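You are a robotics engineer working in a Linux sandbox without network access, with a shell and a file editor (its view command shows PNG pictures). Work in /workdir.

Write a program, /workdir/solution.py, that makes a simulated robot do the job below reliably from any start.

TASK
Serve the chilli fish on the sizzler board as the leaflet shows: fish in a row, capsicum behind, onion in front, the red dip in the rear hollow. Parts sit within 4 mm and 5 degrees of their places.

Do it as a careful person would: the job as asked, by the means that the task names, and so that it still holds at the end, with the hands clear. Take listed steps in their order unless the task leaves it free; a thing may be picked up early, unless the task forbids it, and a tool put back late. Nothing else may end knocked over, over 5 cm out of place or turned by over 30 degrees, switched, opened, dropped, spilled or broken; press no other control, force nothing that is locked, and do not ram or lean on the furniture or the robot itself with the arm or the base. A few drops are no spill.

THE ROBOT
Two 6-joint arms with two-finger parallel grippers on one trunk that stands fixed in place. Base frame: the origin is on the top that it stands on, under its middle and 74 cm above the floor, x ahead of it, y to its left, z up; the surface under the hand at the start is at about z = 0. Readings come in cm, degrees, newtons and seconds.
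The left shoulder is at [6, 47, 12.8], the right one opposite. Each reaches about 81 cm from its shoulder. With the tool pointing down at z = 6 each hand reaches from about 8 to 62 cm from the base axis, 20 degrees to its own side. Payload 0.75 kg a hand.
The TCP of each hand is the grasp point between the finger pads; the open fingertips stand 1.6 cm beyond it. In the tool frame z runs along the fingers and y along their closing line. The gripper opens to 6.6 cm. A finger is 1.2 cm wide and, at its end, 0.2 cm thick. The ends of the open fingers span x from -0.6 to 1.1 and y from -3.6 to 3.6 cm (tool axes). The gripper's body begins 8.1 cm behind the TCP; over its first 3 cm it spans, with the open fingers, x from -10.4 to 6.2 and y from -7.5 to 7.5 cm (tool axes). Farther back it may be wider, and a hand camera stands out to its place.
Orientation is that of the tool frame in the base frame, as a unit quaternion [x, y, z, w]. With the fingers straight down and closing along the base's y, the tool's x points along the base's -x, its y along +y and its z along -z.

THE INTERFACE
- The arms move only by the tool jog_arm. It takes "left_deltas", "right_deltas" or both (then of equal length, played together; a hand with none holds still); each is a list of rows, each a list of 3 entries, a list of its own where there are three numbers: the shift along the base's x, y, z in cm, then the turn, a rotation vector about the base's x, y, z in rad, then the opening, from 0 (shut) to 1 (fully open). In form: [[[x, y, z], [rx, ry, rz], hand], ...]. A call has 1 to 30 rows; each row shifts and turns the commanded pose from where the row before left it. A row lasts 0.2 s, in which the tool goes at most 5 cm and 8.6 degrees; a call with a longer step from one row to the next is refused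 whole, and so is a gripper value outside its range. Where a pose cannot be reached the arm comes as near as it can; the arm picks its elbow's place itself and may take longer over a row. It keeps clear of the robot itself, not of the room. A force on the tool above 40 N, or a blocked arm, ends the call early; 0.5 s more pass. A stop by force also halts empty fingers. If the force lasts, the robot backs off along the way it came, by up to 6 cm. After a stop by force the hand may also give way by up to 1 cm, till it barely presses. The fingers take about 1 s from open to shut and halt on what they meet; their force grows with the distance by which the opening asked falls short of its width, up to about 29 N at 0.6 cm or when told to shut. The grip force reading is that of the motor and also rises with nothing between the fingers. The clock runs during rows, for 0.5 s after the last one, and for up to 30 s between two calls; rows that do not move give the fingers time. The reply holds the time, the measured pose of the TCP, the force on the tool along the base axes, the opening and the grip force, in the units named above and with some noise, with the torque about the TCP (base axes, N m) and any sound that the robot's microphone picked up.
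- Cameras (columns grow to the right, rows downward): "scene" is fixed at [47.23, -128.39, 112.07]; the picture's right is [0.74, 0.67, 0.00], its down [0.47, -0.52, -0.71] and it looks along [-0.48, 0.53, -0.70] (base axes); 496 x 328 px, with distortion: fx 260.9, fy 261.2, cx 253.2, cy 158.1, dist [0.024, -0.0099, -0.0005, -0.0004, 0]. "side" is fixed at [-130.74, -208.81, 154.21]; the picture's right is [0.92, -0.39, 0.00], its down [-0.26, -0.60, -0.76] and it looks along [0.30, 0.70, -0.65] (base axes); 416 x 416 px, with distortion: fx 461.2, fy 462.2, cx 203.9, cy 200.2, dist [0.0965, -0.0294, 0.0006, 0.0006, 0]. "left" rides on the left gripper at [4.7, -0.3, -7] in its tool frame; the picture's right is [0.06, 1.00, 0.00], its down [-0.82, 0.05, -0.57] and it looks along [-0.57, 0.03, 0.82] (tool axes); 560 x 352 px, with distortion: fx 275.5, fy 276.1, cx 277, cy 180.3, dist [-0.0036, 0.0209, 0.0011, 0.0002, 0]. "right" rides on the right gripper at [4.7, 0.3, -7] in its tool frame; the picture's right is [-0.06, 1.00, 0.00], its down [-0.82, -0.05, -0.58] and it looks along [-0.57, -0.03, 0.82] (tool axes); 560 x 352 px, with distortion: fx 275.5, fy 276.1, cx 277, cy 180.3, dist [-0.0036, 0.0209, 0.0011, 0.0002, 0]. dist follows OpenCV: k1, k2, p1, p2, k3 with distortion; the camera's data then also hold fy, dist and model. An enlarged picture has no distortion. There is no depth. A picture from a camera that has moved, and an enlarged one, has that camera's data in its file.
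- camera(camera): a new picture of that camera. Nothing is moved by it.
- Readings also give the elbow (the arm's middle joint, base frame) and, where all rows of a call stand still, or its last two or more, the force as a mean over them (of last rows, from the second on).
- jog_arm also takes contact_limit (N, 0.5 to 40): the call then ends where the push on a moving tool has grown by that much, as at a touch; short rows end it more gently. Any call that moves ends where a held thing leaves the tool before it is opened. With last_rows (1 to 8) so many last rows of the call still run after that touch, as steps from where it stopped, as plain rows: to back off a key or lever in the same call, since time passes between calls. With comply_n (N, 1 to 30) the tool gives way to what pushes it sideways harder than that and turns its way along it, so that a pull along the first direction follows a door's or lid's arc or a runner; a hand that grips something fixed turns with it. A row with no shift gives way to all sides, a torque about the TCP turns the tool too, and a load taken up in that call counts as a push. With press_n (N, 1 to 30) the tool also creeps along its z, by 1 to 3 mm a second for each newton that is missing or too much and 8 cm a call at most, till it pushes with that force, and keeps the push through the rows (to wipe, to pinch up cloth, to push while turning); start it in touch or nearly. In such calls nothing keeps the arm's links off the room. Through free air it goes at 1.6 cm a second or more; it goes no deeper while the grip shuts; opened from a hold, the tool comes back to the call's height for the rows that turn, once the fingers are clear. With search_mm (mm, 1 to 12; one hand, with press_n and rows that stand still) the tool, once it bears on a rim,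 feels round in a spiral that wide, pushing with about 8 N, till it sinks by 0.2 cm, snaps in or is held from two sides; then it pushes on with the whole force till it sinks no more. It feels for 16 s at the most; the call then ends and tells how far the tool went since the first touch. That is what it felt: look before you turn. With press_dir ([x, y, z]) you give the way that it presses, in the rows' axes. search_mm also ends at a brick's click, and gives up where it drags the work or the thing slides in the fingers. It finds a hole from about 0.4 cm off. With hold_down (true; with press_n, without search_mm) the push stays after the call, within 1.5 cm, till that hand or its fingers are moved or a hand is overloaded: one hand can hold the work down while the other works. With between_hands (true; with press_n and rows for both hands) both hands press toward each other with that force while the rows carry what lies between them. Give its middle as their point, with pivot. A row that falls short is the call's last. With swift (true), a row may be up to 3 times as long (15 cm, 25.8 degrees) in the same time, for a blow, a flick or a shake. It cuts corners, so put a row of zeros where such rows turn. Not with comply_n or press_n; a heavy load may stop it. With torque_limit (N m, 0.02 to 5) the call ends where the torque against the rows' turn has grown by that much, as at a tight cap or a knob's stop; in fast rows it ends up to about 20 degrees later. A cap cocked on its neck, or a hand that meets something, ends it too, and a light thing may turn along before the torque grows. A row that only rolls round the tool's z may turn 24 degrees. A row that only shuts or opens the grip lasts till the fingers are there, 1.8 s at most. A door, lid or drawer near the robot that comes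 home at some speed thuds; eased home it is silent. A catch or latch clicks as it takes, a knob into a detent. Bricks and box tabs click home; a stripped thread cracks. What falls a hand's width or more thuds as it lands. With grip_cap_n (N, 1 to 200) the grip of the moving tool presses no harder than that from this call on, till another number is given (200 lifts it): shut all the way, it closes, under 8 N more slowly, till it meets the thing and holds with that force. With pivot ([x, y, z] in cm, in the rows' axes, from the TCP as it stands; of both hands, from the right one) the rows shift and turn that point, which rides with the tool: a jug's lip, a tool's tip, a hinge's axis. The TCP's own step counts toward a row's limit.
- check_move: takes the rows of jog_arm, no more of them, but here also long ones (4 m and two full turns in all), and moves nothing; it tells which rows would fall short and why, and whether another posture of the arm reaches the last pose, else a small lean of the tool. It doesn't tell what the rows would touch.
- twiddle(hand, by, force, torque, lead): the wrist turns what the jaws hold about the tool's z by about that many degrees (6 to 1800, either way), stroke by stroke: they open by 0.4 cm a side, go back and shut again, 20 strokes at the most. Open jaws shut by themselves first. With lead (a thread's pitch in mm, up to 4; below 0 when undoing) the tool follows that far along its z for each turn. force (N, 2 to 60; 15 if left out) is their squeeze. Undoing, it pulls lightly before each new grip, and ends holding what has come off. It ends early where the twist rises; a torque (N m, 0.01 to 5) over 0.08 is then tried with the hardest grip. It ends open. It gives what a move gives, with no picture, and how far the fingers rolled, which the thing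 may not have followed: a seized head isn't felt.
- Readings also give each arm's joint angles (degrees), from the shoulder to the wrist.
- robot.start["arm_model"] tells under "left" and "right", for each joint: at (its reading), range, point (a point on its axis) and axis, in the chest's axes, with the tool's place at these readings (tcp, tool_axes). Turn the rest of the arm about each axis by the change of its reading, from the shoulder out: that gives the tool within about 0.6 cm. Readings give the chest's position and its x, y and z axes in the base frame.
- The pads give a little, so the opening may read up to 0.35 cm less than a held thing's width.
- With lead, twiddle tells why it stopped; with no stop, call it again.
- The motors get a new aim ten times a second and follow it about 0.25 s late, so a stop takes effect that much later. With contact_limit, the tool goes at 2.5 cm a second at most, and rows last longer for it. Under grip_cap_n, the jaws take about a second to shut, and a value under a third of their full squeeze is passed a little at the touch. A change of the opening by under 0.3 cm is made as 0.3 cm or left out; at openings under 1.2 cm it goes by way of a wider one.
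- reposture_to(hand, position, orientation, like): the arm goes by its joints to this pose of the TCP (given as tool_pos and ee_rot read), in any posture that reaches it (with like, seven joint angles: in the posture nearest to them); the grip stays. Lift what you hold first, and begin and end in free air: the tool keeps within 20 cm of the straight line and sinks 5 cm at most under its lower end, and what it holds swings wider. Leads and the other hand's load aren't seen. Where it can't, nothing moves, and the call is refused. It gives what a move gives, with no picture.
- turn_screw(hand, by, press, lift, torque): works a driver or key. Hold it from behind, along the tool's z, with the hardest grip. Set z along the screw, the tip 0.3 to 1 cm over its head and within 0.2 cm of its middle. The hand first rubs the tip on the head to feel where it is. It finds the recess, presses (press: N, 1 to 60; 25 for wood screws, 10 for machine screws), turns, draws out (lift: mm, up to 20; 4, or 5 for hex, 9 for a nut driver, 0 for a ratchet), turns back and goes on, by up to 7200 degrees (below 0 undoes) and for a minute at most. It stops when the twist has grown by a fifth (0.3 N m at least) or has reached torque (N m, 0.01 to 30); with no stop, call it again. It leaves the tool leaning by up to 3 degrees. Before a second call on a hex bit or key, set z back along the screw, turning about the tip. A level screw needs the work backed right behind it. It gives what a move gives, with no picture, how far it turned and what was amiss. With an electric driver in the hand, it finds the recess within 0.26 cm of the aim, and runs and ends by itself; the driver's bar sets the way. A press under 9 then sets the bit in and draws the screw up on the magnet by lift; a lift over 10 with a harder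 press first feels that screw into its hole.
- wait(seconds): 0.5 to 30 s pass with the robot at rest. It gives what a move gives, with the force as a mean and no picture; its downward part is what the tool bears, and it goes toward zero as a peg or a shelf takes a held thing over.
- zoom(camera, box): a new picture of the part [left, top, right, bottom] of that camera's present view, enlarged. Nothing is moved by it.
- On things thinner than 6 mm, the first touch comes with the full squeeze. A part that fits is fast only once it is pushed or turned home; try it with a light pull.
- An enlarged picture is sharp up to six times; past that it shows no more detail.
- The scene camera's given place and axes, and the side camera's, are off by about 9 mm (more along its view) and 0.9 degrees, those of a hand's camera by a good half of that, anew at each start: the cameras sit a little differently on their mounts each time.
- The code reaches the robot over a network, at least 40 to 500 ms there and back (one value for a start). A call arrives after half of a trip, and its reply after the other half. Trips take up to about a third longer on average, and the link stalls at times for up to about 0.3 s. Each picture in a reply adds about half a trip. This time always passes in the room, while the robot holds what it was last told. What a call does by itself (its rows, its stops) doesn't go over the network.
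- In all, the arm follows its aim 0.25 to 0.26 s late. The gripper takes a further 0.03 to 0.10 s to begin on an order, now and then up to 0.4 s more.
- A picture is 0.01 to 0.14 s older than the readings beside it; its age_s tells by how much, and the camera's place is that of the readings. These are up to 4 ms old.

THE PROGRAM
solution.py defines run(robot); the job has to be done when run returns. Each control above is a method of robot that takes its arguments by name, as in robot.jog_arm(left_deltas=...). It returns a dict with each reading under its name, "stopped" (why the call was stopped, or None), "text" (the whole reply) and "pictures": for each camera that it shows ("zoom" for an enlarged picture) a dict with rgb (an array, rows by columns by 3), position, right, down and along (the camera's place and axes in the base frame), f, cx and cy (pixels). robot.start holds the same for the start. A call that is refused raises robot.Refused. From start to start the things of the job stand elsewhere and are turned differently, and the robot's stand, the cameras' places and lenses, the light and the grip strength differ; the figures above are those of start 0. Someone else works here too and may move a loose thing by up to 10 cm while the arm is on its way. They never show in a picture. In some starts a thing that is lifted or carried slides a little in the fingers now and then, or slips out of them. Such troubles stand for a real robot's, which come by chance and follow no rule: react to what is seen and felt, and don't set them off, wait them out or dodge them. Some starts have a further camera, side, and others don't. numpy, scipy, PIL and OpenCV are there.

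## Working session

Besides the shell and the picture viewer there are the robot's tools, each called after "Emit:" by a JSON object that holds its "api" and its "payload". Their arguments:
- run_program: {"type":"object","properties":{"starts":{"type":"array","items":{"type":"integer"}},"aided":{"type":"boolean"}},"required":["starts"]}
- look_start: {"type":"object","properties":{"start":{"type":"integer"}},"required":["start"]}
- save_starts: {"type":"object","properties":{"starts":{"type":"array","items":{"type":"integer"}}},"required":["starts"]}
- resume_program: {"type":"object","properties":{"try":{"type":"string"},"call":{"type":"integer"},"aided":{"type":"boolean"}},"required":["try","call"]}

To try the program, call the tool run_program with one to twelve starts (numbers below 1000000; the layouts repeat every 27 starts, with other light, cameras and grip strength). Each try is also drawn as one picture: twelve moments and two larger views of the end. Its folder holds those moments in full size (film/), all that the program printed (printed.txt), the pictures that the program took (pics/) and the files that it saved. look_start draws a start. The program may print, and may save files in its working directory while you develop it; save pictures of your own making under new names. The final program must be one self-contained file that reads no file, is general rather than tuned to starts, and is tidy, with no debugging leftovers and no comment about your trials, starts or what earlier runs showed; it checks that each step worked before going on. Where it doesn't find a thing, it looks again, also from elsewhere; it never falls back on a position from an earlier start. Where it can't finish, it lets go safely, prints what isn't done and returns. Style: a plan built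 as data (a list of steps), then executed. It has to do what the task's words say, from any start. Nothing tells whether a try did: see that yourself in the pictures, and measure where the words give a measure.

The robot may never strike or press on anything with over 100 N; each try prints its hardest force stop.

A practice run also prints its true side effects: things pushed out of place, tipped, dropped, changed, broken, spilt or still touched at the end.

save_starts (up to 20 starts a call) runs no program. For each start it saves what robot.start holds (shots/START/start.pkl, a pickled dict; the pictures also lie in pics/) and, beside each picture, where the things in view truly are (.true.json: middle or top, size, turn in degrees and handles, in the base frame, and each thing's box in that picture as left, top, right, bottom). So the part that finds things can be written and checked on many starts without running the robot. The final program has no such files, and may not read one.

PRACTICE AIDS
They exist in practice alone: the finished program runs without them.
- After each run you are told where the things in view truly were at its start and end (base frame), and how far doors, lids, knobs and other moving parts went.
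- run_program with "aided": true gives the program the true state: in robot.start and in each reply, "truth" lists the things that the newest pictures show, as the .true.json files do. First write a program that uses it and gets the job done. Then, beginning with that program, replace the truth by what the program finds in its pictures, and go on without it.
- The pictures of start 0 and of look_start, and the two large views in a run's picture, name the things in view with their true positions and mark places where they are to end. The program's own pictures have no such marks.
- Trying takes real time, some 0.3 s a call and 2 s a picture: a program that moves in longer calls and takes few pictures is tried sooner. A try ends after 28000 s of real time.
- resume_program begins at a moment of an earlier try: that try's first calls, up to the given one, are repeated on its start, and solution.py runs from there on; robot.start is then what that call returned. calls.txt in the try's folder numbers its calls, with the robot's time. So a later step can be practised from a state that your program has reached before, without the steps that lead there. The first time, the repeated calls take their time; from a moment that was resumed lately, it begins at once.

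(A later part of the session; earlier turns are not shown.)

```bash
cd /workdir; cat src/50_calib.py src/55_kinds.py src/60_scene.py src/65_route.py
```

```text
# ------------------------------------------------------------------ calibration

def finger_edges(gap):
    points, tangents = [], []
    for side in (1, -1):
        corners = finger_points(FINGER, gap, side)
        for start, count, low, high in ((0, 20, 0, 0.96), (2, 6, 0.2, 0.8), (3, 24, 0.03, 1)):
            edge = corners[start + 1] - corners[start]
            points.append(corners[start] + np.linspace(low, high, count)[:, None] * edge)
            tangents.append(np.tile(edge * side, (count, 1)))
    return np.vstack(points), np.vstack(tangents)


def calibrate_mount(arm, views):
    """Finds how the camera sits on the hand from the fingers' edges. Tells what share of them fit."""
    points, tangents = finger_edges(views[0].gap)
    dark = np.min([view.colour("dark") for view in views], axis=0)
    view, nothing = copy.copy(views[0]), np.zeros(dark.shape, np.uint8)
    view.frame = arm.given_mount
    normals, soft = view.normals(points, tangents), cv2.GaussianBlur(dark, (0, 0), 2)
    grid = np.arange(-1.2, 1.21, 0.15)
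    shifts = np.stack(np.meshgrid(grid, grid, 1.4 * grid), -1).reshape(-1, 3)
    pixels = view.project(points - shifts[:, None])
    contrast = (sample(soft, pixels - 4 * normals) - sample(soft, pixels + 4 * normals)).sum(1)
    view.frame = moved(view.frame, shifts[contrast.argmax()])
    for reach in (8, 5, 3, 3):
        normals = view.normals(points, tangents)
        visible, found, pixels = find_edges(view, dark, points, normals, reach, nothing)
        for _ in range(3):
            errors = ((view.project(points) - pixels) * normals).sum(1)[found]
            slope = view.slope(points, normals)[found]
            jacobian = -np.c_[slope, np.cross(points[found] - view.eye, slope)]
            step = robust_step(jacobian / 0.5, errors / 0.5, reach / 2, offset(arm.given_mount, view.frame),
                               [0.45] * 3 + [0.007] * 3)
            view.frame = shifted(view.frame, step)
    arm.mount = view.frame
    return (np.abs(errors) < 1).sum() / max(visible.sum(), 1)


def calibrate_joints(views, board):
    """Fits the arms' joint biases and the board's pose to the board's outline in all views."""
    arms = list({view.arm.side: view.arm for view in views}.values())
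    sigma = np.r_[np.tile(np.radians([1.2, 0.7, 0.7, 3, 2, 4]), len(arms)), 5, 5, 0.3]
    for reach in (24, 24, 16, 10, 6, 4, 3):
        matches = [match_outline(BOARD_SHAPE, view, board, reach) for view in views]
        for _ in range(3):
            blocks, errors = [], []
            for view, match in zip(views, matches):
                points = place(board, match.points)
                slope = view.slope(points, match.normals)
                _, joints, axes = view.arm.forward(view.reading + view.arm.bias)
                block = np.zeros((len(points), len(sigma)))
                column = 6 * arms.index(view.arm)
                block[:, column:column + 6] = -(np.cross(axes, points[:, None] - joints) * slope[:, None]).sum(2)
                block[:, -3:] = np.c_[slope[:, :2], np.cross(points - board[:3, 3], slope)[:, 2]]
                blocks.append(block)
                errors.append(((view.project(points) - match.pixels) * match.normals).sum(1))
            prior = np.r_[np.concatenate([arm.bias for arm in arms]), 0, 0, 0]
            step = robust_step(np.vstack(blocks), np.concatenate(errors), max(reach / 4, 1.0), prior, sigma)
            for arm, change in zip(arms, step[:-3].reshape(-1, 6)):
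                arm.bias = arm.bias + change
            board = shifted(board, np.r_[step[-3:-1], 0, 0, 0, step[-1]])
            for view in views:
                view.update()
    shares = [(np.abs(error) < 2).sum() / max(match.expected, 1) for error, match in zip(errors, matches)]
    return board, shares


# ------------------------------------------------------------------ kinds of things and how to take them

TIP = np.array([0.3, 0.0, 1.6])

# How far a finger opens beyond a thing, how far it then keeps from others, and what that costs in a plan.
Room = collections.namedtuple("Room", "opening keep cost")
ROOMS = [Room(0.7, 0.35, 0.0), Room(0.45, 0.2, 0.6), Room(0.27, 0.1, 2.0)]

Grip = collections.namedtuple("Grip", "tool pinch width cost")
Blot = collections.namedtuple("Blot", "colour length width z x")


def hand_cloud(gap, shut):
    """Points on the lower faces of the hand, and where its fingertips pass as they close from gap to shut."""
    finger = [block(np.linspace(-0.3, 0.95, 4), (shut / 2, (shut + gap) / 4 + 0.1), [TIP[2]])]
    for rise in (0, 0.3, 0.6, 1.0, 1.5, 2.0, 2.7, 3.5, 5.0):
        xs = np.linspace(-0.3 - 0.37 * rise, 0.95 + 0.2 * rise, 4)
        finger += [block(xs, [gap / 2 + 0.2 + 0.43 * rise], [TIP[2] - rise]), block(xs[::3], [gap / 2], [TIP[2] - rise])]
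    finger = np.vstack(finger)
    body = block(np.linspace(-10.4, 6.2, 6), np.linspace(-7.5, 7.5, 6), [-8.1])
    return np.vstack([finger, finger * [1, -1, 1], body, block((3, 6.5), (-2.5, 0, 2.5), [-6])])


def pinches(point, yaw, width, tips, cost=0.0, roll=0.0, leans=range(-30, 31, 10)):
    """Grips that close on a point of a thing, along its y turned by yaw and roll, from both sides and leaning.

    tips gives, for some heights of the fingertips over the thing's foot, what they cost in a plan.
    """
    grips = []
    for tip, extra in tips.items():
        pinch = np.r_[point[:2], max(point[2], tip + 0.25)]
        line = flat(*pinch, yaw) @ pose(rotation=turn([np.radians(roll), 0, 0]))
        for lean in leans:
            sine, cosine = np.sin(np.radians(lean)), np.cos(np.radians(lean))
            aside = 0.5 * sine
            depth = (pinch[2] - tip - abs(0.6 * sine) + aside * sine) / cosine
            pad = TIP + [aside, 0, -depth]
            price = cost + extra + lean ** 2 / (200 if lean > 0 else 150 if roll else 400)
            grips += [Grip(line @ tool_pose((0, 0, 0), side, lean) @ pose(-pad), pinch, width, price) for side in (0, 180)]
    return grips


def layers(points, heights):
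    """The outlines of a rounded body, each with the height that it reaches."""
    hulls = [cv2.convexHull(np.float32(points[points[:, 2] >= low, :2]))[:, 0] for low in (0, *heights[:-1])]
    return [at_height(hull, high) for hull, high in zip(hulls, heights)]


class Kind:
    """What is known of a kind of thing.

    shape is its outline in a picture and blot the patch of colour that it is found by. levels are
    its tops and hollows, later ones drawn over earlier ones. bears tells whether others stand on it,
    turns in how many ways it looks the same, and drop from how high it is let go.
    """

    def __init__(self, name, count, shape, blot, levels, grips=(), force=5, bears=False, turns=1, drop=-0.08,
                 brush=0.0, rubs=()):
        self.name, self.count, self.shape, self.blot, self.levels = name, count, shape, blot, levels
        self.grips, self.force, self.bears, self.turns, self.drop = grips, force, bears, turns, drop
        self.cloud = np.vstack([*levels, *(level * [0.85, 0.85, 0] for level in levels)])
        self.brush, self.rubs = brush, rubs
        self.middle = np.array([blot.x, 0, blot.z])
        self.hands = [np.array([place(grip.tool, hand_cloud(opening(grip, room), grip.width)) for grip in grips])
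                      for room in ROOMS]


def opening(grip, room):
    return min(grip.width + 2 * room.opening, FULL_GAP)


def chunk(name, colour, fringe):
    skin = chunk_skin(colour, fringe)
    lengthwise = pinches((0, 0.25, 0.8), 90, 3.6, {0.35: 0, 0.55: 1.0}, 0.2)
    across = pinches((0, 0, 1.4), 0, 2.45, {0.5: 0, 0.85: 0.3, 1.1: 0.8, 1.35: 2.0})
    return Kind(name, 2, skin, Blot("is " + name, 3.3, 2.2, 1.2, 0), layers(skin.points, (1.1, 1.4, 1.7)), lengthwise + across)


def fish():
    skin, tips = fish_skin(), {0.6: 0, 1.0: 0.5, 1.45: 2.0}
    lengthwise = [pinches((0, y, 1.3), 90, 4.55, tips, cost) for y, cost in ((0.2, 0), (-0.2, 0.5), (0.6, 0.7))]
    across = [pinches((x, 0.08, 1.3), 0, 3.3, tips, cost) for x, cost in ((0, 0.2), (-0.6, 0.8), (0.6, 0.8))]
    return Kind("fish", 5, skin, Blot("is fish", 4.2, 3.0, 1.2, 0), layers(skin.points, (1.6, 1.9, 2.2, 2.45)),
                sum(lengthwise + across, []))


def dip(name, shape):
    return Kind(name + " dip", 1, shape, Blot("is " + name, 4.8, 4.8, 2.7, 0), [at_height(circle(2.8), 3.4)],
                pinches((0, 0, 3.3), 0, 5.6, {2.2: 0}), force=10, turns=24)


# The hollows of the board, as x, y, z and yaw in its frame.
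DISH_SEAT = (-4.5, 2.6, 1.4, 0)
SPOON_SEAT = (-4.8, -7.8, 1.4, 0)
HOLLOWS = {"chilli dip": (13.8, 6.8, 1.4, 0), "soy dip": (13.8, -0.2, 1.4, 0), "lime": (13.8, -7.0, 1.4, 0)}

KINDS = {kind.name: kind for kind in [
    Kind("board", 1, BOARD_SHAPE, Blot("is wood", 36.6, 22, 2.0, 0),
         [at_height(rounded_box(36.6, 22, 1.3), 2.0), place(flat(*DISH_SEAT), at_height(rounded_box(22.8, 13.9, 1.5), 0)),
          place(flat(*SPOON_SEAT), at_height(rounded_box(20, 4.4, 1), 0)),
          *(place(flat(*seat), at_height(circle(radius), 0)) for seat, radius in zip(HOLLOWS.values(), (2.3, 2.3, 1.8)))],
         bears=True, turns=2),
    Kind("tray", 2, Patch(rounded_box(24, 30, 1.6), 1.3, "pale"), Blot("is tray", 24, 30, 1.0, 0),
         [at_height(rounded_box(24, 30, 1.6), 1.3), at_height(rounded_box(23.3, 29.3, 1.3), 0.4)], bears=True, turns=2),
    Kind("dish", 1, Leaf(LEAF_EDGE, 0.45, "leaf"), Blot("is leaf", 18.8, 10.2, 0.45, 0),
         [at_height(rounded_box(26.6, 4.4, 0.5), 2.0), at_height(rounded_box(23.4, 14.5, 2), 2.0),
          at_height(rounded_box(21.7, 12.8, 1.4), 0.45)],
         [grip for wall in (1, -1) for roll, cost in ((18, 0), (10, 3), (2, 7))
          for grip in pinches((0, 6.75 * wall, 1.3), 0, 0.7, {0.55: 0}, cost, -roll * wall, range(-35, 36, 5))],
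         force=200, bears=True, drop=0.25, brush=0.45, rubs=[(0, 0), (0, -0.45), (0, 0.4)]),
    dip("chilli", Dip(2.62, "bright red", -0.45)),
    dip("soy", Dip(2.79, "dark", 0.2)),
    chunk("capsicum", "green", -0.5),
    chunk("onion", "purple", -0.3),
    fish(),
    Kind("lime", 1, Patch(circle(1.625), 2.1, "flesh", 0.25), Blot("is lime", 3.9, 3.9, 2.0, 0), [at_height(circle(2.03), 2.1)],
         pinches((0, 0, 1.9), 0, 4.05, {1.1: 0, 1.5: 1.0}), turns=24),
    Kind("spoon", 1, handle_skin(), Blot("is handle", 8.6, 1.6, 1.0, 5.03),
         [at_height(rounded_box(6, 0.8, 0.3) + [-2, 0], 1.2), at_height(circle(1.0) * [2.7, 1.9] + [-6.7, 0], 1.2),
          at_height(rounded_box(8.7, 1.35, 0.2) + [5.03, 0], 1.42)],
         [grip for x, cost in ((2.3, 0), (3.8, 1.0)) for grip in pinches((x, 0, 0.9), 0, 1.4, {0.4: 0, 0.75: 1.0, 1.1: 2.5}, cost)],
         force=15),
]}


# ------------------------------------------------------------------ the table and what is on it

class Thing:
    def __init__(self, kind, frame):
        self.kind, self.frame = kind, frame

    def cloud(self):
        return place(self.frame, self.kind.cloud)

    def levels(self):
        return [place(self.frame, level) for level in self.kind.levels]

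    def outside(self, spot):
        """How far a spot lies outside of the thing, seen from above; below 0 within it."""
        hull = cv2.convexHull(np.float32(self.cloud()[:, :2]))
        return -cv2.pointPolygonTest(hull, (float(spot[0]), float(spot[1])), True)


class Relief:
    """A map of heights, from the levels of some bodies."""
    cell, corner, size = 0.1, np.array([0.0, -80.0]), (800, 1600)

    def __init__(self, bodies):
        self.maps = {0: np.zeros(self.size, np.float32)}
        for levels in bodies:
            layer = np.zeros(self.size, np.float32)
            for level in levels:
                corners = np.int32((level[:, :2] - self.corner) / self.cell * 16)[:, ::-1]
                cv2.fillConvexPoly(layer, np.ascontiguousarray(corners), float(level[:, 2].max()), shift=4)
            np.maximum(self.maps[0], layer, out=self.maps[0])

    def top(self, points, keep=0):
        """The greatest height within keep cm of points."""
        if keep not in self.maps:
            width = 2 * round(keep / self.cell) + 1
            self.maps[keep] = cv2.dilate(self.maps[0], cv2.getStructuringElement(cv2.MORPH_ELLIPSE, (width, width)))
        cells = np.clip(np.rint((points[..., :2] - self.corner) / self.cell), 0, np.array(self.size) - 1).astype(int)
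        return self.maps[keep][cells[..., 0], cells[..., 1]]


def cloth_levels(views):
    """The outline of the napkin, as something to keep the fingers off."""
    overhead = Overhead(views, "is cloth", 0.5)
    labels, count = ndimage.label(ndimage.binary_opening(closed(np.float32(overhead.value)) > 0.5, iterations=5))
    sizes = np.bincount(labels.ravel())[1:]
    if count == 0 or sizes.max() * overhead.cell ** 2 < 80:
        return []
    return [at_height(cv2.convexHull(np.float32(overhead.grid[labels == sizes.argmax() + 1][:, :2]))[:, 0], 0.9)]


class Scene:
    """The things on the table as last seen, all standing level at the height of what is under them."""

    def __init__(self, views):
        self.things, self.fixtures = [], []
        for kind in KINDS.values():
            self.find(kind, views)
            if kind.name == "board" and self.things:
                self.fixtures = [self.leaflet_levels(), cloth_levels(views)]

    def all(self, name):
        return [thing for thing in self.things if thing.kind.name == name]

    def one(self, name):
        if not self.all(name):
            raise Trouble("the %s is not to be seen" % name)
        return self.all(name)[0]

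    def missing(self):
        return [name for name, kind in KINDS.items() if len(self.all(name)) < kind.count]

    def leaflet_levels(self):
        """The leaflet leans back behind the board: steps that keep the hands out of that space."""
        x, y = self.one("board").frame[:2, 3]
        return [at_height(rounded_box(40, 44, 1) + [x + 36 + 0.72 * z, y], z + 1) for z in range(26)]

    def relief(self, without=None):
        return Relief(self.fixtures + [thing.levels() for thing in self.things if thing is not without])

    def bearers(self, kind):
        """The things that one of a kind may stand on."""
        return [thing for thing in self.things if thing.kind.bears and thing.kind is not kind and kind.grips]

    def bearer_of(self, thing):
        """What a thing stands on, or else the bearer nearest to it."""
        spot = place(thing.frame, thing.kind.middle)
        return min(self.bearers(thing.kind), key=lambda bearer: (max(bearer.outside(spot), 0), -bearer.frame[2, 3]))

    def standing(self, kind, frame):
        """A pose set level on what lies under it."""
        spread = block((-0.25, 0, 0.25), (-0.25, 0, 0.25), [0]) * [kind.blot.length, kind.blot.width, 0]
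        foot = place(frame, kind.middle + spread)
        result = levelled(frame, kind.middle)
        result[2, 3] = np.median(Relief([thing.levels() for thing in self.bearers(kind)]).top(foot))
        return result

    def in_front(self, thing):
        """The clouds of the things that may hide some of a thing."""
        return [other.cloud() for other in self.things
                if other is not thing and other.kind.grips and not (other.kind.bears and thing.kind.grips)]

    def find(self, kind, views):
        """Adds the things of a kind that the views show: first by their colour, then by their outline."""
        blot = kind.blot
        floor = Relief([thing.levels() for thing in self.bearers(kind)]).top(Overhead.grid)
        overhead = Overhead(views, blot.colour, ndimage.median_filter(floor, 7) + blot.z)
        if not kind.grips:
            sweeps = [range(-135, -45, 3), range(-45, 45, 3)]
        else:
            sweeps = [[0] if kind.turns > 2 else range(0, 180, 5 if blot.length > 6 else 20)]
        candidates = []
        for yaws in sweeps:
            patches = overhead.find(blot.length, blot.width, yaws, kind.count + 8)
            patches = [(frame, score) for frame, score in patches if score > 0.3 and not self.taken(kind, frame)]
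            for frame, score in patches[:kind.count + 1]:
                found = self.settle(kind, frame, views)
                note("find", kind.name, "%.2f" % score, frame[:2, 3], "%.2f" % found.share)  #DBG
                if found.share > 0.45:
                    candidates.append((score * found.share, found.frame))
        for _, frame in sorted(candidates, key=lambda candidate: -candidate[0]):
            if len(self.all(kind.name)) < kind.count and not self.taken(kind, frame @ flat(blot.x)):
                self.things.append(Thing(kind, self.standing(kind, frame)))

    def taken(self, kind, patch):
        """Whether a patch of colour belongs to the leaflet, the napkin or a thing already found."""
        spot = patch[:3, 3]
        if self.fixtures and Relief(self.fixtures).top(spot) > (0 if kind.name in ("dish", "lime") else 1):
            return True
        rivals = [thing for thing in self.things
                  if not thing.kind.bears or thing.kind is kind or (kind.name, thing.kind.name) == ("spoon", "dish")]
        return any(thing.outside(spot) < 0.3 for thing in rivals)

    def settle(self, kind, patch, views):
        """Fits a kind's outline, either way round, to a patch of its colour in the views that show it best."""
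        chosen, fits = nearest(views, patch[:3, 3], 3 if kind.grips else 10), []
        for side in (0, 180) if kind.turns == 1 else (0,):
            found = Fit(patch @ flat(yaw=side) @ flat(-kind.blot.x), 0, 0, 0)
            for reach in (1.0, 0.5):
                found = fit(kind.shape, chosen, self.standing(kind, found.frame), (1, 1, 0.1, 0.005, 0.005, 0.3), reach,
                            self.in_front(Thing(kind, patch)), kind.middle)
            fits.append(found)
        if kind.name == "spoon":
            return max(fits, key=lambda found: edge_strength(
                BOWL_SHAPE, nearest(views, place(found.frame, BOWL_SHAPE.points.mean(0))), found.frame))
        return max(fits, key=lambda found: found.share)

    def align(self, view, bearer, spot):
        """Corrects the arm's drift so that, round a spot, a bearer shows where it is known to stand. Gives the doubt."""
        pivot = place(inverse(bearer.frame), spot)
        found = fit(bearer.kind.shape, [view], bearer.frame, (0.3, 0.3, 0.15, 0.01, 0.01, 0.01), 0.8,
                    self.in_front(bearer), pivot)
        note("   align", bearer.kind.name, "%.2f %d %.2f" % found[1:], offset(bearer.frame @ pose(pivot), found.frame @ pose(pivot)) * [1, 1, 1, 57, 57, 57])  #DBG
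        if found.share < 0.4 and found.count > 30 and bearer.kind.name != "tray":
            raise Trouble("the %s is not where it was" % bearer.kind.name)
        if found.share < 0.55:
            return np.inf
        view.arm.drift = bearer.frame @ inverse(found.frame) @ view.arm.drift
        view.update()
        return found.doubt

    def sight(self, thing, view, reach=0.7):
        """Fits a standing thing in a view, near where it was last seen."""
        kind = thing.kind
        sigma = (0.6, 0.6, 0.12, 0.01, 0.01, 0.2 if kind.turns == 1 else 0.001)
        return fit(kind.shape, [view], thing.frame, sigma, reach, self.in_front(thing), kind.middle)


def nearest(views, spot, count=3):
    """The views that show a spot from nearest and most steeply."""
    def merit(view):
        ring = spot + at_height(circle(2.5, 8), 0)
        return view.sees(ring).mean() ** 2 * unit(view.eye - spot)[2] ** 3 / np.linalg.norm(view.eye - spot)
    return sorted(views, key=merit)[-count:]


# ------------------------------------------------------------------ choosing grips and ways

# A place for a thing: its pose on the bearer that it is measured against, and what using it costs in a plan.
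Station = collections.namedtuple("Station", "bearer frame cost")
Leg = collections.namedtuple("Leg", "arm grip start end cost")

LEG_COST = 5.0
BOARD_RESTS = [(9.2, -7.7), (9.6, 8.2)]
TRAY_RESTS = [(x, y) for x in (-7.5, 0, 7.5) for y in (-10, -3.5, 3.5, 10)]


def rests(scene, thing, relief):
    """Free, level places on the board and the trays where a thing can wait for another grip."""
    spots = [(bearer, spot) for bearer in scene.all("board") for spot in BOARD_RESTS]
    spots += [(bearer, spot) for bearer in scene.all("tray") for spot in TRAY_RESTS]
    inside = np.vstack([thing.kind.cloud * share for share in (1.1, 0.7, 0.4)])
    floors, stations = Relief([bearer.levels() for bearer in scene.bearers(thing.kind)]), []
    for bearer, spot in spots:
        for yaw in range(0, 360, 30):
            frame = bearer.frame @ flat(*spot, 0, yaw)
            frame[2, 3] = floors.top(frame[:3, 3])
            footprint = place(frame, inside)
            even = relief.top(footprint, 0.35).max() - floors.top(place(frame, inside * 0.6)).min() < 0.05
            if even and frame[2, 3] in (np.float32(0.4), 2.0):
                stations.append(Station(bearer, frame, 0.0))
    return stations


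def room_costs(kind, frames, grips, relief):
    """For grips on a thing at some poses, the index of the most room that the hand finds; len(ROOMS) for none."""
    rooms = np.full(len(grips), len(ROOMS))
    for index in reversed(range(len(ROOMS))):
        chosen = np.flatnonzero(rooms == index + 1)
        points = kind.hands[index][grips[chosen]] @ frames[chosen, :3, :3].transpose(0, 2, 1) + frames[chosen, None, :3, 3]
        clear = (points[..., 2] + kind.brush > relief.top(points, ROOMS[index].keep) + 0.12).all(1)
        rooms[chosen[clear]] = index
    return rooms


def room_for(kind, frame, grip, relief):
    index = room_costs(kind, frame[None], np.array([[other is grip for other in kind.grips].index(True)]), relief)[0]
    return ROOMS[index] if index < len(ROOMS) else None


def shunned(tools, mishaps, spread=1):
    """A cost on tool poses near those at which something went wrong."""
    cost = np.zeros(tools.shape[:-2])
    for mishap in mishaps:
        distance = np.linalg.norm(tools[..., :3, 3] - mishap[:3, 3], axis=-1)
        twist = np.linalg.norm(tools[..., :3, :3] - mishap[:3, :3], axis=(-2, -1))
        cost += 2.5 * np.exp(-((distance / 0.7) ** 2 + (twist / 0.4) ** 2) / spread ** 2)
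    return cost


def first_leg(scene, arms, thing, goal, mishaps):
    """The first pick and put of the cheapest route that takes a thing to a station, by way of rests if need be."""
    kind, relief = thing.kind, scene.relief(thing)
    turns = [flat(yaw=yaw) for yaw in np.arange(kind.turns) * 360 / kind.turns]
    stations = [Station(None, thing.frame @ spin, np.inf) for spin in turns]
    stations += [goal._replace(frame=goal.frame @ spin) for spin in turns] + rests(scene, thing, relief)
    starts, goals = slice(0, len(turns)), slice(len(turns), 2 * len(turns))
    frames = np.array([station.frame for station in stations])
    tools = frames[:, None] @ np.array([grip.tool for grip in kind.grips])
    costs = np.array([2 * np.maximum(arm.strain(tools), arm.strain(moved(tools, 5 * UP))) for arm in arms])
    where, which = np.nonzero(np.isfinite(costs).any(0))
    rooms = np.concatenate([room_costs(kind, frames[where[first:first + 500]], which[first:first + 500], relief)
                            for first in range(0, len(where) + 1, 500)])
    costs[:, where, which] += np.array([room.cost for room in ROOMS] + [np.inf])[rooms]
    costs += shunned(tools, mishaps) + [grip.cost / 2 + LEG_COST / 2 for grip in kind.grips]
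    extra = np.array([station.cost for station in stations])
    to_go = np.full(len(stations), np.inf)
    for _ in range(4):
        to_go[goals] = 0
        onward = costs + (to_go + extra)[:, None]
        to_go = (costs + onward.min(1, keepdims=True)).min((0, 2))
    total = costs[:, starts] + onward.min(1, keepdims=True)
    arm, start, grip = np.unravel_index(total.argmin(), total.shape)
    return Leg(arms[arm], kind.grips[grip], frames[start], stations[onward[arm, :, grip].argmin()], total.min())
```

```bash
cd /workdir; cat src/70_work.py src/80_plan.py
```

```text
# ------------------------------------------------------------------ the work

# Places for the hands, as x, y to the hand's own side, yaw toward that side, and lean.
PARK = (26, 40, 0, 0)
SURVEYS = [[(22, 12, 0, -12), (38, 16, 0, -6), (41, 34, 0, -6), (24, 32, 0, -12), (25, 52, 0, -12), (41, 52, 0, -6)],
           [(32, 58, 0, -12), (34, 46, 70, -6), (34, 42, -70, -6), (32, 24, -90, -6), (30, 8, -90, -6), (30, 6, 0, -6)]]
# Where the hands look at the board from, as x, y to the hand's own side and z, to calibrate the joints.
BOARD_LOOKS = [(-4, 36, 14), (2, 28, 24), (10, 24, 16), (0, 10, 14), (-14, 6, 13), (-12, 18, 25), (-18, 24, 13)]


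def slide_of(tool):
    """The way up that runs along the fingers' faces."""
    return unit(UP - tool[2, 1] * tool[:3, 1])


class Load:
    """A thing in hand. Its hold is its pose in the tool frame, and its origin where it was taken from."""

    def __init__(self, arm, thing, grip, shape):
        self.arm, self.thing, self.grip, self.shape, self.origin = arm, thing, grip, shape, thing.frame
        self.hold = self.first_hold = inverse(arm.pose) @ thing.frame

    def cloud(self):
        return place(self.hold, self.thing.kind.cloud)

    def guesses(self, tool):
        """Poses that the thing may have now: as it was taken, as last seen, slid down, or swung about the pinch."""
        pinch, frame = self.grip.pinch, tool @ self.hold
        sag = unit(np.cross(place(frame, self.thing.kind.cloud.mean(0)) - place(frame, pinch), -UP))
        swung = [shifted(frame @ pose(pinch), np.r_[0, 0, 0, sag * np.radians(angle)]) @ pose(-pinch)
                 for angle in (7, 14, -7, 21, -14, 28, -21, 35)]
        guesses = [tool @ self.first_hold, frame, moved(frame, -0.6 * slide_of(tool)), *swung]
        return guesses[1:] if self.thing.kind.bears else guesses

    def measure(self, view):
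        """Takes up how the thing lies between the fingers."""
        kind, fits = self.thing.kind, []
        if self.arm.gap < max(self.grip.width - 1.2, 0.15):
            raise Trouble("the %s has left the fingers" % kind.name)
        sigma = ((0.1, 0.1, 0.1, 0.08, 0.08, 0.03) if kind.bears else
                 (0.2, 0.2, 0.2, 0.04, 0.04, 0.04 if kind.turns == 1 else 0.001))
        for guess in self.guesses(view.tool):
            fits.append(fit(self.shape, [view], guess, sigma, 0.7, (), self.grip.pinch))
            if fits[-1].share > 0.75:
                break
        found = max(fits, key=lambda found: found.share)
        note("   feel", len(fits), "%.2f %d %.2f" % found[1:], offset(view.tool @ self.first_hold @ pose(self.grip.pinch), found.frame @ pose(self.grip.pinch)) * [1, 1, 1, 57, 57, 57], "tilt %.1f gap %.2f" % (tilt_of(found.frame), self.arm.gap), truly(view, self.thing, found.frame))  #DBG
        if found.share < 0.4:
            raise Trouble("the %s does not lie in the fingers as it should" % kind.name)
        self.hold, self.thing.frame = inverse(view.tool) @ found.frame, found.frame

    def setting(self, frame):
        """The tool pose that sets the thing down at a pose, and how much higher it first touches."""
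        kind, held = self.thing.kind, frame @ self.grip.tool @ self.hold
        level = levelled(held, self.grip.pinch)
        if kind.turns > 1:
            return moved(held @ inverse(self.hold), frame[:3, 3] - level[:3, 3]), 0.0
        return frame @ inverse(level) @ held @ inverse(self.hold), level[2, 3] - place(held, kind.cloud)[:, 2].min()


class Waiter:
    """Serves things with both arms, one arm at a time."""

    def __init__(self, robot):
        self.arms = [Arm(robot, side) for side in ("left", "right")]
        self.scene, self.load = None, None
        self.served = {}            # the steps that are done, each with its thing
        self.aim = np.eye(4)        # the tool pose last tried
        self.mishaps = []           # the tool poses at which something went wrong
        self.moves = 0

    # Looking round.

    def stand(self, arm, x, y, yaw, lean):
        arm.drift = np.eye(4)
        goal = tool_pose((x, arm.sign * y, 23), arm.sign * yaw, lean)
        if self.scene is None:
            arm.follow([arm.drawn_in(tool) for tool in arm.way(goal, 3.0)[1:]])
        else:
            self.travel(arm, goal)

    def park(self, arm):
        if apart(arm.pose, flat(PARK[0], arm.sign * PARK[1])) > 3:
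            self.stand(arm, *PARK)

    def sweep(self, places):
        views = []
        for arm, other in (self.arms, self.arms[::-1]):
            self.park(other)
            for spot in places:
                self.stand(arm, *spot)
                arm.open()
                views.append(arm.look())
        return views

    def calibrate(self):
        """Finds how the cameras sit and how far the joints' readings are off, and takes in the scene."""
        views = self.sweep(SURVEYS[0])
        for arm in self.arms:
            share = calibrate_mount(arm, [view for view in views if view.arm is arm])
            note("mount", arm.side, "%.2f" % share)  #DBG
            if share < 0.6:
                raise Trouble("the %s camera does not show the fingers as it should" % arm.side)
        for view in views:
            view.update()
        board, score = Overhead(views, "is wood", 2.0).find(36.6, 22, range(-180, 0, 3), 1)[0]
        if score < 0.3:
            raise Trouble("the board is not to be seen")
        for arm, other in (self.arms[::-1], self.arms):
            self.park(other)
            for x, y, z in BOARD_LOOKS:
                spot, target = place(flat(*board[:3, 3]), [(x, arm.sign * y, z), (0, arm.sign * 4, 2)])
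                toward = target - spot
                lean = np.clip(np.degrees(np.arctan2(np.hypot(*toward[:2]) + 4, 7 - toward[2])) - 28, -12, 15)
                goal = arm.drawn_in(tool_pose(spot, np.degrees(np.arctan2(toward[1], toward[0])), lean))
                if arm.strain(moved(goal, -0.5 * UP)) <= 1 or arm.strain(goal) <= 1:
                    arm.follow([arm.drawn_in(tool) for tool in arm.way(goal, 3.0)[1:]])
                    views.append(arm.look())
        board, shares = calibrate_joints(views, board)
        note("board", board[:2, 3], yaw_of(board), np.array(shares), *(np.degrees(arm.bias) for arm in self.arms))  #DBG
        if np.median(shares) < 0.6:
            raise Trouble("the views of the board do not agree")
        self.survey(views)

    def survey(self, views=None):
        """Takes in the whole scene anew; looks again from elsewhere if something is missing."""
        views = views or self.sweep(SURVEYS[0])
        self.scene = Scene(views)
        if self.scene.missing():
            self.scene = Scene(views + self.sweep(SURVEYS[1]))
        note("SURVEY, missing", self.scene.missing())  #DBG
        done, self.served = self.served, {}
        for step in done:
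            for thing in self.scene.all(step.what):
                if self.scene.all(step.on) and apart(thing.frame, self.goal(step).frame) < 1:
                    self.served[step] = thing

    def align(self, view, bearer, spot):
        """Aligns a view with a bearer round a spot; a served dish helps with the board. Gives the doubt."""
        for dish in self.scene.all("dish"):
            if bearer.kind.name == "board" and dish in self.served.values():
                self.scene.align(view, dish, spot)
        return self.scene.align(view, bearer, spot)

    def watch(self, arm, thing, known=False):
        """Measures a standing thing and its neighbours from where the hand is. Gives the view and the doubt.

        If the thing's place is known already, it is the arm's drift that is corrected by it.
        """
        kind, view, bearer = thing.kind, arm.look(), self.scene.bearer_of(thing)
        spot = place(thing.frame, kind.middle)
        doubt = self.align(view, bearer, spot)
        found = self.scene.sight(thing, view)
        note("   watch", kind.name, "%.2f %d %.2f" % found[1:], found.frame[:3, 3], "%.1f" % yaw_of(found.frame), truly(view, thing, found.frame))  #DBG
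        if found.share < (0.45 if known else 0.55):
            if known and found.count < 22:
                return view, np.inf
            raise Trouble("the %s is not where it was" % kind.name)
        seen = place(found.frame, kind.middle)
        if not known:
            thing.frame = self.scene.standing(kind, found.frame)
        elif abs(wrap(yaw_of(found.frame) - yaw_of(thing.frame))) > 3:
            thing.frame = flat(*spot, yaw_of(found.frame)) @ pose(-kind.middle)
        on_tray = bearer.kind.name == "tray"
        arm.drift = moved(arm.drift, (place(thing.frame, kind.middle) - seen) * [1, 1, on_tray or np.isinf(doubt)])
        view.update()
        for other in self.scene.things:
            if other not in (thing, *self.served.values()) and not other.kind.bears and other.outside(spot) < 6:
                near = self.scene.sight(other, view, 0.4)
                if near.share > 0.55:
                    other.frame = self.scene.standing(other.kind, near.frame)
        return view, 0.0 if on_tray else max(found.doubt, doubt)

    def viewpoint(self, thing, tried):
        """An arm and a tool pose for a steep view of a thing, unlike those tried."""
        length, width, _ = np.ptp(thing.kind.cloud, axis=0)
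        spot = place(thing.frame, thing.kind.cloud.mean(0) * [1, 1, 0] + UP)
        back, choices = (12 + 0.6 * length) * np.array([-0.3, 0, 0.95]), []
        for arm in self.arms:
            for yaw in range(0, 360, 15):
                for lean in (0, -8, 10, 20, 30):
                    tool = tool_pose(spot, yaw, lean) @ pose(-arm.mount[:3, 3] - back)
                    way = np.linalg.norm(offset(arm.pose, tool) * [1, 1, 1, 10, 10, 10])
                    endwise = (length - width) / 4 * abs(np.cos(np.radians(yaw - yaw_of(thing.frame))))
                    cost = 2 * arm.strain(tool) + abs(lean + 3) / 15 + way / 25 + endwise
                    choices.append((cost + shunned(tool, self.mishaps + tried, 4), arm, tool))
        cost, arm, tool = min(choices, key=lambda choice: choice[0])
        if np.isinf(cost):
            raise Trouble("the %s is out of reach" % thing.kind.name)
        return arm, tool

    def inspect(self, thing):
        """Brings a hand's camera over a thing and measures it; looks from elsewhere if that leaves doubt."""
        tried = []
        for _ in range(3):
            arm, self.aim = self.viewpoint(thing, tried)
            self.take_over(arm)
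            self.travel(arm, self.aim)
            arm.open()
            if self.watch(arm, thing)[1] < 0.09:
                return
            tried.append(self.aim)

    # Moving.

    def take_over(self, arm):
        for other in self.arms:
            if other is not arm:
                self.park(other)

    def travel(self, arm, goal, step=2.5):
        """Takes the hand and what it holds to a pose, or as near above it as keeps them clear of everything."""
        points, margin = hand_cloud(arm.gap, arm.gap), 1.5
        if self.load:
            points, margin = np.vstack([points, self.load.cloud()]), 1.0
        relief = self.scene.relief(self.load and self.load.thing)
        tools = arm.way(goal, step)
        lifts = []
        for tool in tools:
            spots = place(arm.drawn_in(moved(tool, 3 * UP)), points) - 3 * UP
            lifts.append(max((relief.top(spots, 1.2) + margin - spots[:, 2]).max(), 0))
        lifts = ndimage.maximum_filter1d(lifts, 3)
        if lifts[0] > 0.3:
            arm.follow(arm.way(arm.drawn_in(moved(tools[0], lifts[0] * UP)), 1.5)[1:])
        if apart(arm.pose, goal) > 8:
            arm.drift = np.eye(4)
        tools = [arm.drawn_in(moved(tool, lift * UP)) for tool, lift in zip(tools, lifts)]
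        arm.follow(tools[1:])
        if arm.miss(tools[-1]) > 0.8:
            arm.go(tools[-1], within=0.8)

    def pick(self, arm, thing, grip):
        kind = thing.kind
        self.aim = thing.frame @ grip.tool
        self.take_over(arm)
        self.travel(arm, self.aim @ pose((0, 0, -6)))
        self.watch(arm, thing, known=True)
        room = room_for(kind, thing.frame, grip, self.scene.relief(thing))
        if room is None:
            raise Trouble("there is no room for the fingers at the %s" % kind.name)
        arm.set_gap(opening(grip, room))
        above = kind.cloud[:, 2].max() + 0.5 - place(grip.tool, TIP)[2]
        for height, step in ((max(above, 1.5), 1.5), (0, 0.6)):
            tool = thing.frame @ grip.tool
            arm.go(moved(tool, height * slide_of(tool)), step, 0.12, 2)
            view, _ = self.watch(arm, thing, known=True)
        shape = kind.shape if kind.bears else Trace(kind.shape, view, thing.frame, self.scene.in_front(thing))
        self.aim = thing.frame @ grip.tool
        note("  at", room, offset(arm.pose, self.aim), arm.force)  #DBG
        if arm.miss(self.aim) > 0.15:
            arm.go(self.aim, 0.3, 0.1, 1)
        if arm.pose[2, 3] - self.aim[2, 3] > 0.3:
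            raise Trouble("the fingers do not get down beside the %s" % kind.name)
        arm.set_gap(0, grip_cap_n=kind.force)
        note("  shut", arm.gap, grip.width, arm.reply[arm.side + "_finger_force"])  #DBG
        if not max(grip.width - 0.75, 0.2) < arm.gap < grip.width + 0.35:
            raise Trouble("the fingers did not close on the %s as they should" % kind.name)
        self.load = Load(arm, thing, grip, shape)
        lever = np.linalg.norm(kind.cloud - grip.pinch, axis=1).max()
        arm.go(arm.drawn_in(moved(arm.pose, (0.8 + 0.3 * lever) * UP)), 0.8)
        self.load.measure(arm.look())

    def put(self, station):
        load, frame = self.load, station.frame
        arm, thing, grip = load.arm, load.thing, load.grip
        self.aim = frame @ grip.tool
        self.travel(arm, load.setting(frame)[0])
        for stage in ("over", "near", "down"):
            view = arm.look()
            load.measure(view)
            if apart(load.origin, frame) > 1.5 or abs(wrap(yaw_of(load.origin) - yaw_of(frame))) > 20:
                self.align(view, station.bearer, place(frame, grip.pinch * [1, 1, 0]))
            tool, touch = load.setting(frame)
            note("  put", stage, offset(arm.pose, tool) * [1, 1, 1, 57, 57, 57], "%.2f" % touch)  #DBG
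            if stage == "over":
                arm.go(arm.drawn_in(moved(tool, max(arm.pose[2, 3] - tool[2, 3], touch + 1) * UP)), 1.0, 0.15, 2)
            elif stage == "near":
                arm.go(moved(tool, (touch + 0.85) * UP), 0.8, 0.08, 3)
            else:
                if arm.miss(moved(tool, (arm.pose[2, 3] - tool[2, 3]) * UP)) > 0.08:
                    arm.go(moved(tool, (touch + 0.8) * UP), 0.3, 0.06, 2)
                for rub in thing.kind.rubs:
                    arm.follow(arm.way(moved(tool, frame[:3, :2] @ rub + thing.kind.drop * UP), 0.25)[1:], 3)
                    note("  rub", offset(arm.pose, tool) * [1, 1, 1, 57, 57, 57], arm.force)  #DBG
                arm.go(moved(tool, thing.kind.drop * UP), 0.4, 0.15, 1 if thing.kind.rubs else 2)
        note("  set", offset(arm.pose, tool) * [1, 1, 1, 57, 57, 57], arm.force)  #DBG
        room = room_for(thing.kind, frame, grip, self.scene.relief(thing)) or ROOMS[-1]
        arm.set_gap(max(opening(grip, room), arm.gap + 0.6))
        thing.frame, self.load = frame, None
        arm.follow(arm.way(moved(arm.pose, 2.8 * slide_of(arm.pose)), 0.6)[1:])

    def let_go(self):
        """After trouble: sets down what is still held where it came from, and lifts the hands clear."""
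        if self.load and self.load.arm.gap > 0.2:
            arm, tool = self.load.arm, self.load.setting(self.load.origin)[0]
            with contextlib.suppress(Trouble):
                self.travel(arm, tool)
                arm.go(tool, 0.5, 0.3, 1)
        if self.load:
            self.load.thing.frame, self.load = self.load.origin, None
        for arm in self.arms:
            if arm.pose[2, 3] < 15:
                arm.set_gap(max(arm.grip * FULL_GAP, arm.gap + 0.6))
                arm.follow([arm.drawn_in(tool) for tool in arm.way(moved(arm.pose, 5 * slide_of(arm.pose)), 1.0)[1:]])

    # Serving.

    def goal(self, step):
        bearer = self.scene.one(step.on)
        return Station(bearer, bearer.frame @ flat(*step.seat), 0.0)

    def choose(self, step):
        """The thing for a step: the one at its place, or else the loose one that is easiest to bring there."""
        goal = self.goal(step)
        loose = [thing for thing in self.scene.all(step.what) if thing not in self.served.values()]
        if not loose:
            raise Trouble("no %s is to be seen" % step.what)
        near = min(loose, key=lambda thing: apart(thing.frame, goal.frame))
        if len(loose) == 1 or apart(near.frame, goal.frame) < 3.5:
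            return near
        return min(loose, key=lambda thing: first_leg(self.scene, self.arms, thing, goal, self.mishaps).cost
                   + apart(thing.frame, goal.frame) / 50)

    def serve(self, step, slack):
        """Brings a thing to its place and checks it there; slack widens what is let pass."""
        thing = self.choose(step)
        for moves in range(7):
            self.inspect(thing)
            goal = self.goal(step)
            shift = apart(thing.frame, goal.frame)
            twist = abs(wrap(yaw_of(thing.frame) - yaw_of(goal.frame))) * (thing.kind.turns == 1)
            note("CHECK", step.what, moves, "%.2f %.1f" % (shift, twist), "t=%d" % self.arms[0].reply["t"], verdict(step))  #DBG
            ease = min(1 + slack + 0.2 * max(moves - 2, 0), 1.7)
            if shift < ease * step.shift and twist < ease * step.twist:
                self.served[step] = thing
                return
            leg = first_leg(self.scene, self.arms, thing, goal, self.mishaps)
            if np.isinf(leg.cost):
                raise Trouble("there is no way to bring the %s to its place" % step.what)
            note("LEG", leg.arm.side, leg.grip.pinch, leg.grip.width, "tip %.2f lean %d" % (place(leg.grip.tool, TIP)[2], np.degrees(np.arcsin(leg.grip.tool[2, 0]))), "cost %.1f" % leg.cost, leg.start[:2, 3], "->", leg.end.frame[:3, 3], "%d" % yaw_of(leg.end.frame))  #DBG
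            thing.frame = leg.start
            self.moves += 1
            self.pick(leg.arm, thing, leg.grip)
            self.put(leg.end)
            if thing.kind.bears and apart(leg.start, leg.end.frame) > 1.5:
                self.survey()
                thing = self.choose(step)
        raise Trouble("the %s does not stay in its place" % step.what)

    def go_through(self, plan, slack):
        """Does or checks each step of a plan in its order. After trouble it looks round and goes on from there."""
        self.served, failures = {}, collections.Counter()
        while True:
            ready = ["board"] + [step.what for step in self.served]
            steps = [step for step in plan if step not in self.served and step.on in ready and failures[step] < 4]
            if not steps or not self.served and steps[0] is not plan[0]:
                return
            try:
                self.serve(steps[0], slack)
            except Trouble as trouble:
                note("TROUBLE", steps[0].what, trouble)  #DBG
                failures[steps[0]] += 1
                self.mishaps.append(self.aim)
                self.let_go()
                self.survey()

    def work(self, plan):
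        """Goes through a plan till a whole round finds everything in its place."""
        self.calibrate()
        for slack in (0, 0.6, 0.7, 0.7):
            before = self.moves
            note("ROUND", slack)  #DBG
            self.go_through(plan, slack)
            if self.moves == before:
                return

    def leave(self):
        self.let_go()
        for arm in self.arms:
            self.park(arm)


# ------------------------------------------------------------------ the plan

# What goes on what, its seat there (x, y, z, yaw), and how many cm and degrees it may be off.
Step = collections.namedtuple("Step", "what on seat shift twist")

PLAN = [
    Step("dish", "board", DISH_SEAT, 0.2, 1.2),
    *(Step("fish", "dish", (4.1 * slot, 0, 0.45, 90), 0.2, 2.5) for slot in range(-2, 3)),
    *(Step("capsicum", "dish", (x, 4.1, 0.45, 0), 0.2, 2.5) for x in (-4.5, 4.5)),
    *(Step("onion", "dish", (x, -4.1, 0.45, 0), 0.2, 2.5) for x in (-4.5, 4.5)),
    *(Step(dip, "board", HOLLOWS[dip], 0.2, 2.5) for dip in ("soy dip", "chilli dip")),
    Step("spoon", "board", SPOON_SEAT, 0.2, 2.0),
    Step("lime", "board", HOLLOWS["lime"], 0.2, 2.5),
]


def run(robot):
    waiter = Waiter(robot)
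    for stage in (lambda: waiter.work(PLAN), waiter.leave):
        try:
            stage()
        except (Trouble, robot.Refused) as trouble:
            print("Cannot go on:", trouble)
    for step in PLAN:
        if step not in waiter.served:
            print("Not done: %s on the %s at (%.1f, %.1f)" % (step.what, step.on, *step.seat[:2]))
```

```bash
cd /workdir; cat dev/mk2.sh dev/log.py dev/dbg.py dev/tr.py dev/sm.py dev/rf.py; ls; ls tries | tail -30
```

```text
#!/bin/bash
cd /workdir; cat src/[1-8]*.py dev/log.py dev/dbg.py $1 > solution.py; python3 -m py_compile solution.py
import pickle, time
class Logged:
    def __init__(s,robot):
        s._r=robot;s.start=robot.start;s.Refused=robot.Refused;s.log=[];s.tag=None
        s._add('start',{},robot.start)
    def _add(s,n,kw,o):
        c={k:v for k,v in o.items() if k!='pictures'}
        c['pictures']={k:{a:b for a,b in p.items() if a!='rgb'} for k,p in o.get('pictures',{}).items()}
        s.log.append(dict(call=n,kw=kw,out=c,tag=s.tag))
    def __getattr__(s,n):
        f=getattr(s._r,n)
        def g(**kw):
            o=f(**kw);s._add(n,kw,o);return o
        return g
    def dump(s):
        pickle.dump(s.log,open('log.pkl','wb'))
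np.set_printoptions(precision=2,suppress=True,linewidth=200)
def note(*a):
    with open('notes.txt','a') as f: print(*[('%.2f'%x if isinstance(x,float) else x) for x in a],file=f)
def truly(view,thing,frame=None):
    """truth of the thing relative to the true board, against the belief relative to the believed board"""
    r=view.arm.robot;T=r.log[-1]['out'].get('truth')
    if not T: return ''
    for t in T:
        if 'board' in t['name']: r.board=t
    frame=thing.frame if frame is None else frame;kind=thing.kind
    C=[t for t in T if kind.name in t['name']]
    if not C or not r.board: return ''
    B=W[0].scene.one('board').frame;M=B@inverse(flat(*r.board['centre'][:2],0,r.board['yaw']))
    c=place(frame,[0,0,kind.cloud[:,2].max()/2]);t=min(C,key=lambda t:np.linalg.norm(place(M,t['centre'])-c))
    return 'TRUE-est %s yaw %.1f tilt %s pic %d'%(place(M,t['centre'])-c,wrap(t['yaw']+yaw_of(M)-yaw_of(frame)),t['tilt'],len(r.log)-1)
W=[]
_init=Waiter.__init__
def _i(s,robot): W.append(s);_init(s,robot)
Waiter.__init__=_i
_run=run
def run(robot):
    robot=Logged(robot);robot.board=None
    for t in robot.start.get('truth',[]):
        if 'board' in t['name']: robot.board=t
    try: _run(robot)
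    except Exception:
        import traceback;note('CRASH',traceback.format_exc());print('CRASH',traceback.format_exc()[-200:])
    finally: robot.dump()
FITS=[]
_fit=fit
def fit(shape,views,guess,sigma,reach=.5,others=(),pivot=(0,0,0)):
    r=_fit(shape,views,guess,sigma,reach,others,pivot)
    if len(views)==1:
        v=views[0];FITS.append(dict(i=len(v.arm.robot.log)-1,kind=[k for k in KINDS if KINDS[k].shape.colour==shape.colour and (KINDS[k].shape is shape or isinstance(shape,Trace))][0],trace=(shape.points,shape.normals) if isinstance(shape,Trace) else None,guess=guess,sigma=sigma,reach=reach,others=[np.float32(cv2.convexHull(np.float32(v.project(o)))) for o in others if v.local(o)[:,2].mean()>2],pivot=pivot,found=tuple(r),frame=v.frame,tool=v.tool,mount=v.arm.mount))
    return r
_dump=Logged.dump
def _d(s): _dump(s);pickle.dump(FITS,open('fits.pkl','wb'))
Logged.dump=_d
_go=Arm.go
def _g(s,goal,*a,**k):
    try: _go(s,goal,*a,**k)
    except Trouble:
        note('GO FAILED',len(s.robot.log),offset(s.pose,goal)*[1,1,1,57,57,57],goal[:3,3],s.force,s.strain(goal),np.degrees(s.reading));raise
Arm.go=_g
def _true(name,near=None):
    for e in reversed(W[0].arms[0].robot.log):
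        C=[t for t in e['out'].get('truth') or [] if name in t['name'] and not(name=='spoon' and 0)]
        if near is not None: C=[t for t in C if np.hypot(*(np.array(t['centre'][:2])-near))<2]
        if C: return min(C,key=lambda t:0 if near is None else np.hypot(*(np.array(t['centre'][:2])-near)))
        if near is not None and e['call']=='camera' and W[0].arms[0].robot.log[-1] is e and not FINAL: return None
FINAL=[]
def verdict(step):
    b=_true(step.on)
    if not b: return ''
    G=flat(*b['centre'][:2],b['foot_top_z'][0],b['yaw'])@flat(*step.seat);t=_true(step.what,G[:2,3])
    if not t: return 'far'
    d=place(inverse(flat(*G[:3,3],b['yaw'])),[*t['centre'][:2],t['foot_top_z'][0]])
    return '(%.1f %.1f %.1f|%d|%d)'%(*d,wrap(t['yaw']-yaw_of(G))*(KINDS[step.what].turns==1),t['tilt'])
_run2=run
def run(robot):
    _run2(robot);FINAL.append(1)
    s=' '.join(st.what[:2]+verdict(st) for st in PLAN);note('FINAL',s,'t=%d'%max(a.reply['t'] for a in W[0].arms),'moves',W[0].moves)
"""tr.py RUNPREFIX [regex] [context] [max]: troubles"""
import sys,glob,re,collections
C=collections.defaultdict(list);k=0
for r in sorted(glob.glob('/workdir/runs/%s*'%sys.argv[1])):
    L=open(r+'/notes.txt').read().split('\n');n=r.split('start')[1]
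    for i,l in enumerate(L):
        if l.startswith(('TROUBLE','CRASH')):
            C[l[8:75]].append(n)
            if len(sys.argv)>2 and re.search(sys.argv[2],l) and k<int((sys.argv+[99]*3)[4]):
                k+=1;print('--',n,i);print('\n'.join(re.sub(r' +',' ',x)[:150] for x in L[i-int(sys.argv[3]):i+(len(sys.argv)>5)]))
if len(sys.argv)==2:
    for t,v in sorted(C.items()): print(t,dict(collections.Counter(v)))
"""sm.py PREFIX start:idx ... [-c colour]"""
from show import *
a=sys.argv[2:];col=None;cols=None;sc=1
if '-c' in a: i=a.index('-c');col=a[i+1];del a[i:i+2]
if '-n' in a: i=a.index('-n');cols=int(a[i+1]);del a[i:i+2]
I=[];c={}
for x in a:
    n,ids=x.split(':');run=glob.glob('runs/%s_start%s'%(sys.argv[1],n))[0]
    if n not in c: c={n:views_of(run)}
    log,arms,F=c[n]
    for i in map(int,ids.split(',')):
        if any(f['i']==i for f in F): I.append(overlay(log,arms,F,i,1,col))
        else: I.append(img(mkview(log[i],arms)))
cols=cols or (2 if len(I)<5 else 3);grid(I,cols,sc=min(1,1400/560/cols))
from show import *
import lib
def true_of(log,i,name,near,B):
    T=log[i]['out'].get('truth') or [];b=None
    for e in log[i::-1]:
        c=[t for t in e['out'].get('truth') or [] if 'board' in t['name']]
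        if c: b=c[0];break
    C=[t for t in T if name in t['name']]
    if not C: return None
    M=B@inverse(flat(*b['centre'][:2],0,b['yaw']));t=min(C,key=lambda t:np.linalg.norm(place(M,t['centre'])[:2]-near[:2]))
    return M@flat(*t['centre'][:2],t['foot_top_z'][0],t['yaw']),t
def cases(prefix,kind,keep=lambda f:True,limit=40):
    for run in sorted(glob.glob('runs/%s*'%prefix)):
        log,arms,F=views_of(run);B=None;k=0
        for f in F:
            if f['kind']=='board': B=f['guess']
            if f['kind']!=kind or B is None or f.get('trace') or f['sigma'][0]!=.6 or f['reach']<.5 or not keep(f): continue
            r=true_of(log,f['i'],kind,f['guess'][:3,3],B)
            if r is None or apart(r[0],f['guess'])>1.2 or r[1]['tilt']>5: continue
            v=view_at(log,arms,f);m=np.zeros(v.hidden.shape,np.uint8)
            for h in f['others']: cv2.fillConvexPoly(m,np.int32(np.clip(h,-20000,20000)),1)
            v.hidden=np.maximum(v.hidden,cv2.dilate(m,np.ones((5,5),np.uint8)));k+=1
            if k>limit: break
            yield run.split('start')[1],f,v,r[0]
def refit(prefix,kind,variants,keep=lambda f:True,limit=40,show=False):
    R={k:[] for k in variants};sh=KINDS[kind].shape
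    for n,f,v,T in cases(prefix,kind,keep,limit):
        t=Tones(v);s='%s:%d z%.1f'%(n,f['i'],T[2,3])
        for k,(fn,fr) in variants.items():
            v.maps={sh.colour:np.float32(fn(t))};sh.fringe=fr;r=fit(sh,[v],f['guess'],f['sigma'],f['reach'],(),f['pivot'])
            d=inverse(T)@r.frame;R[k].append([T[2,3]>1,r.share,*d[:3,3],wrap(yaw_of(d),360/KINDS[kind].turns if KINDS[kind].turns==1 else 1e-3)]);s+=' | '+' '.join('%.2f'%x for x in R[k][-1][1:])
        if show: print(s)
    for k,x in R.items():
        x=np.array(x)
        for w in (0,1):
            y=x[x[:,0]==w,1:]
            if len(y): print('%-6s'%k,'board' if w else 'tray ',len(y),'share %.2f min %.2f'%(y[:,0].mean(),np.percentile(y[:,0],5)),'mean',y[:,1:].mean(0),'sd',y[:,1:].std(0))
__pycache__
dev
old
pics
runs
shots
solution.py
src
start0
tab.pyls: cannot access 'tries': No such file or directory
```

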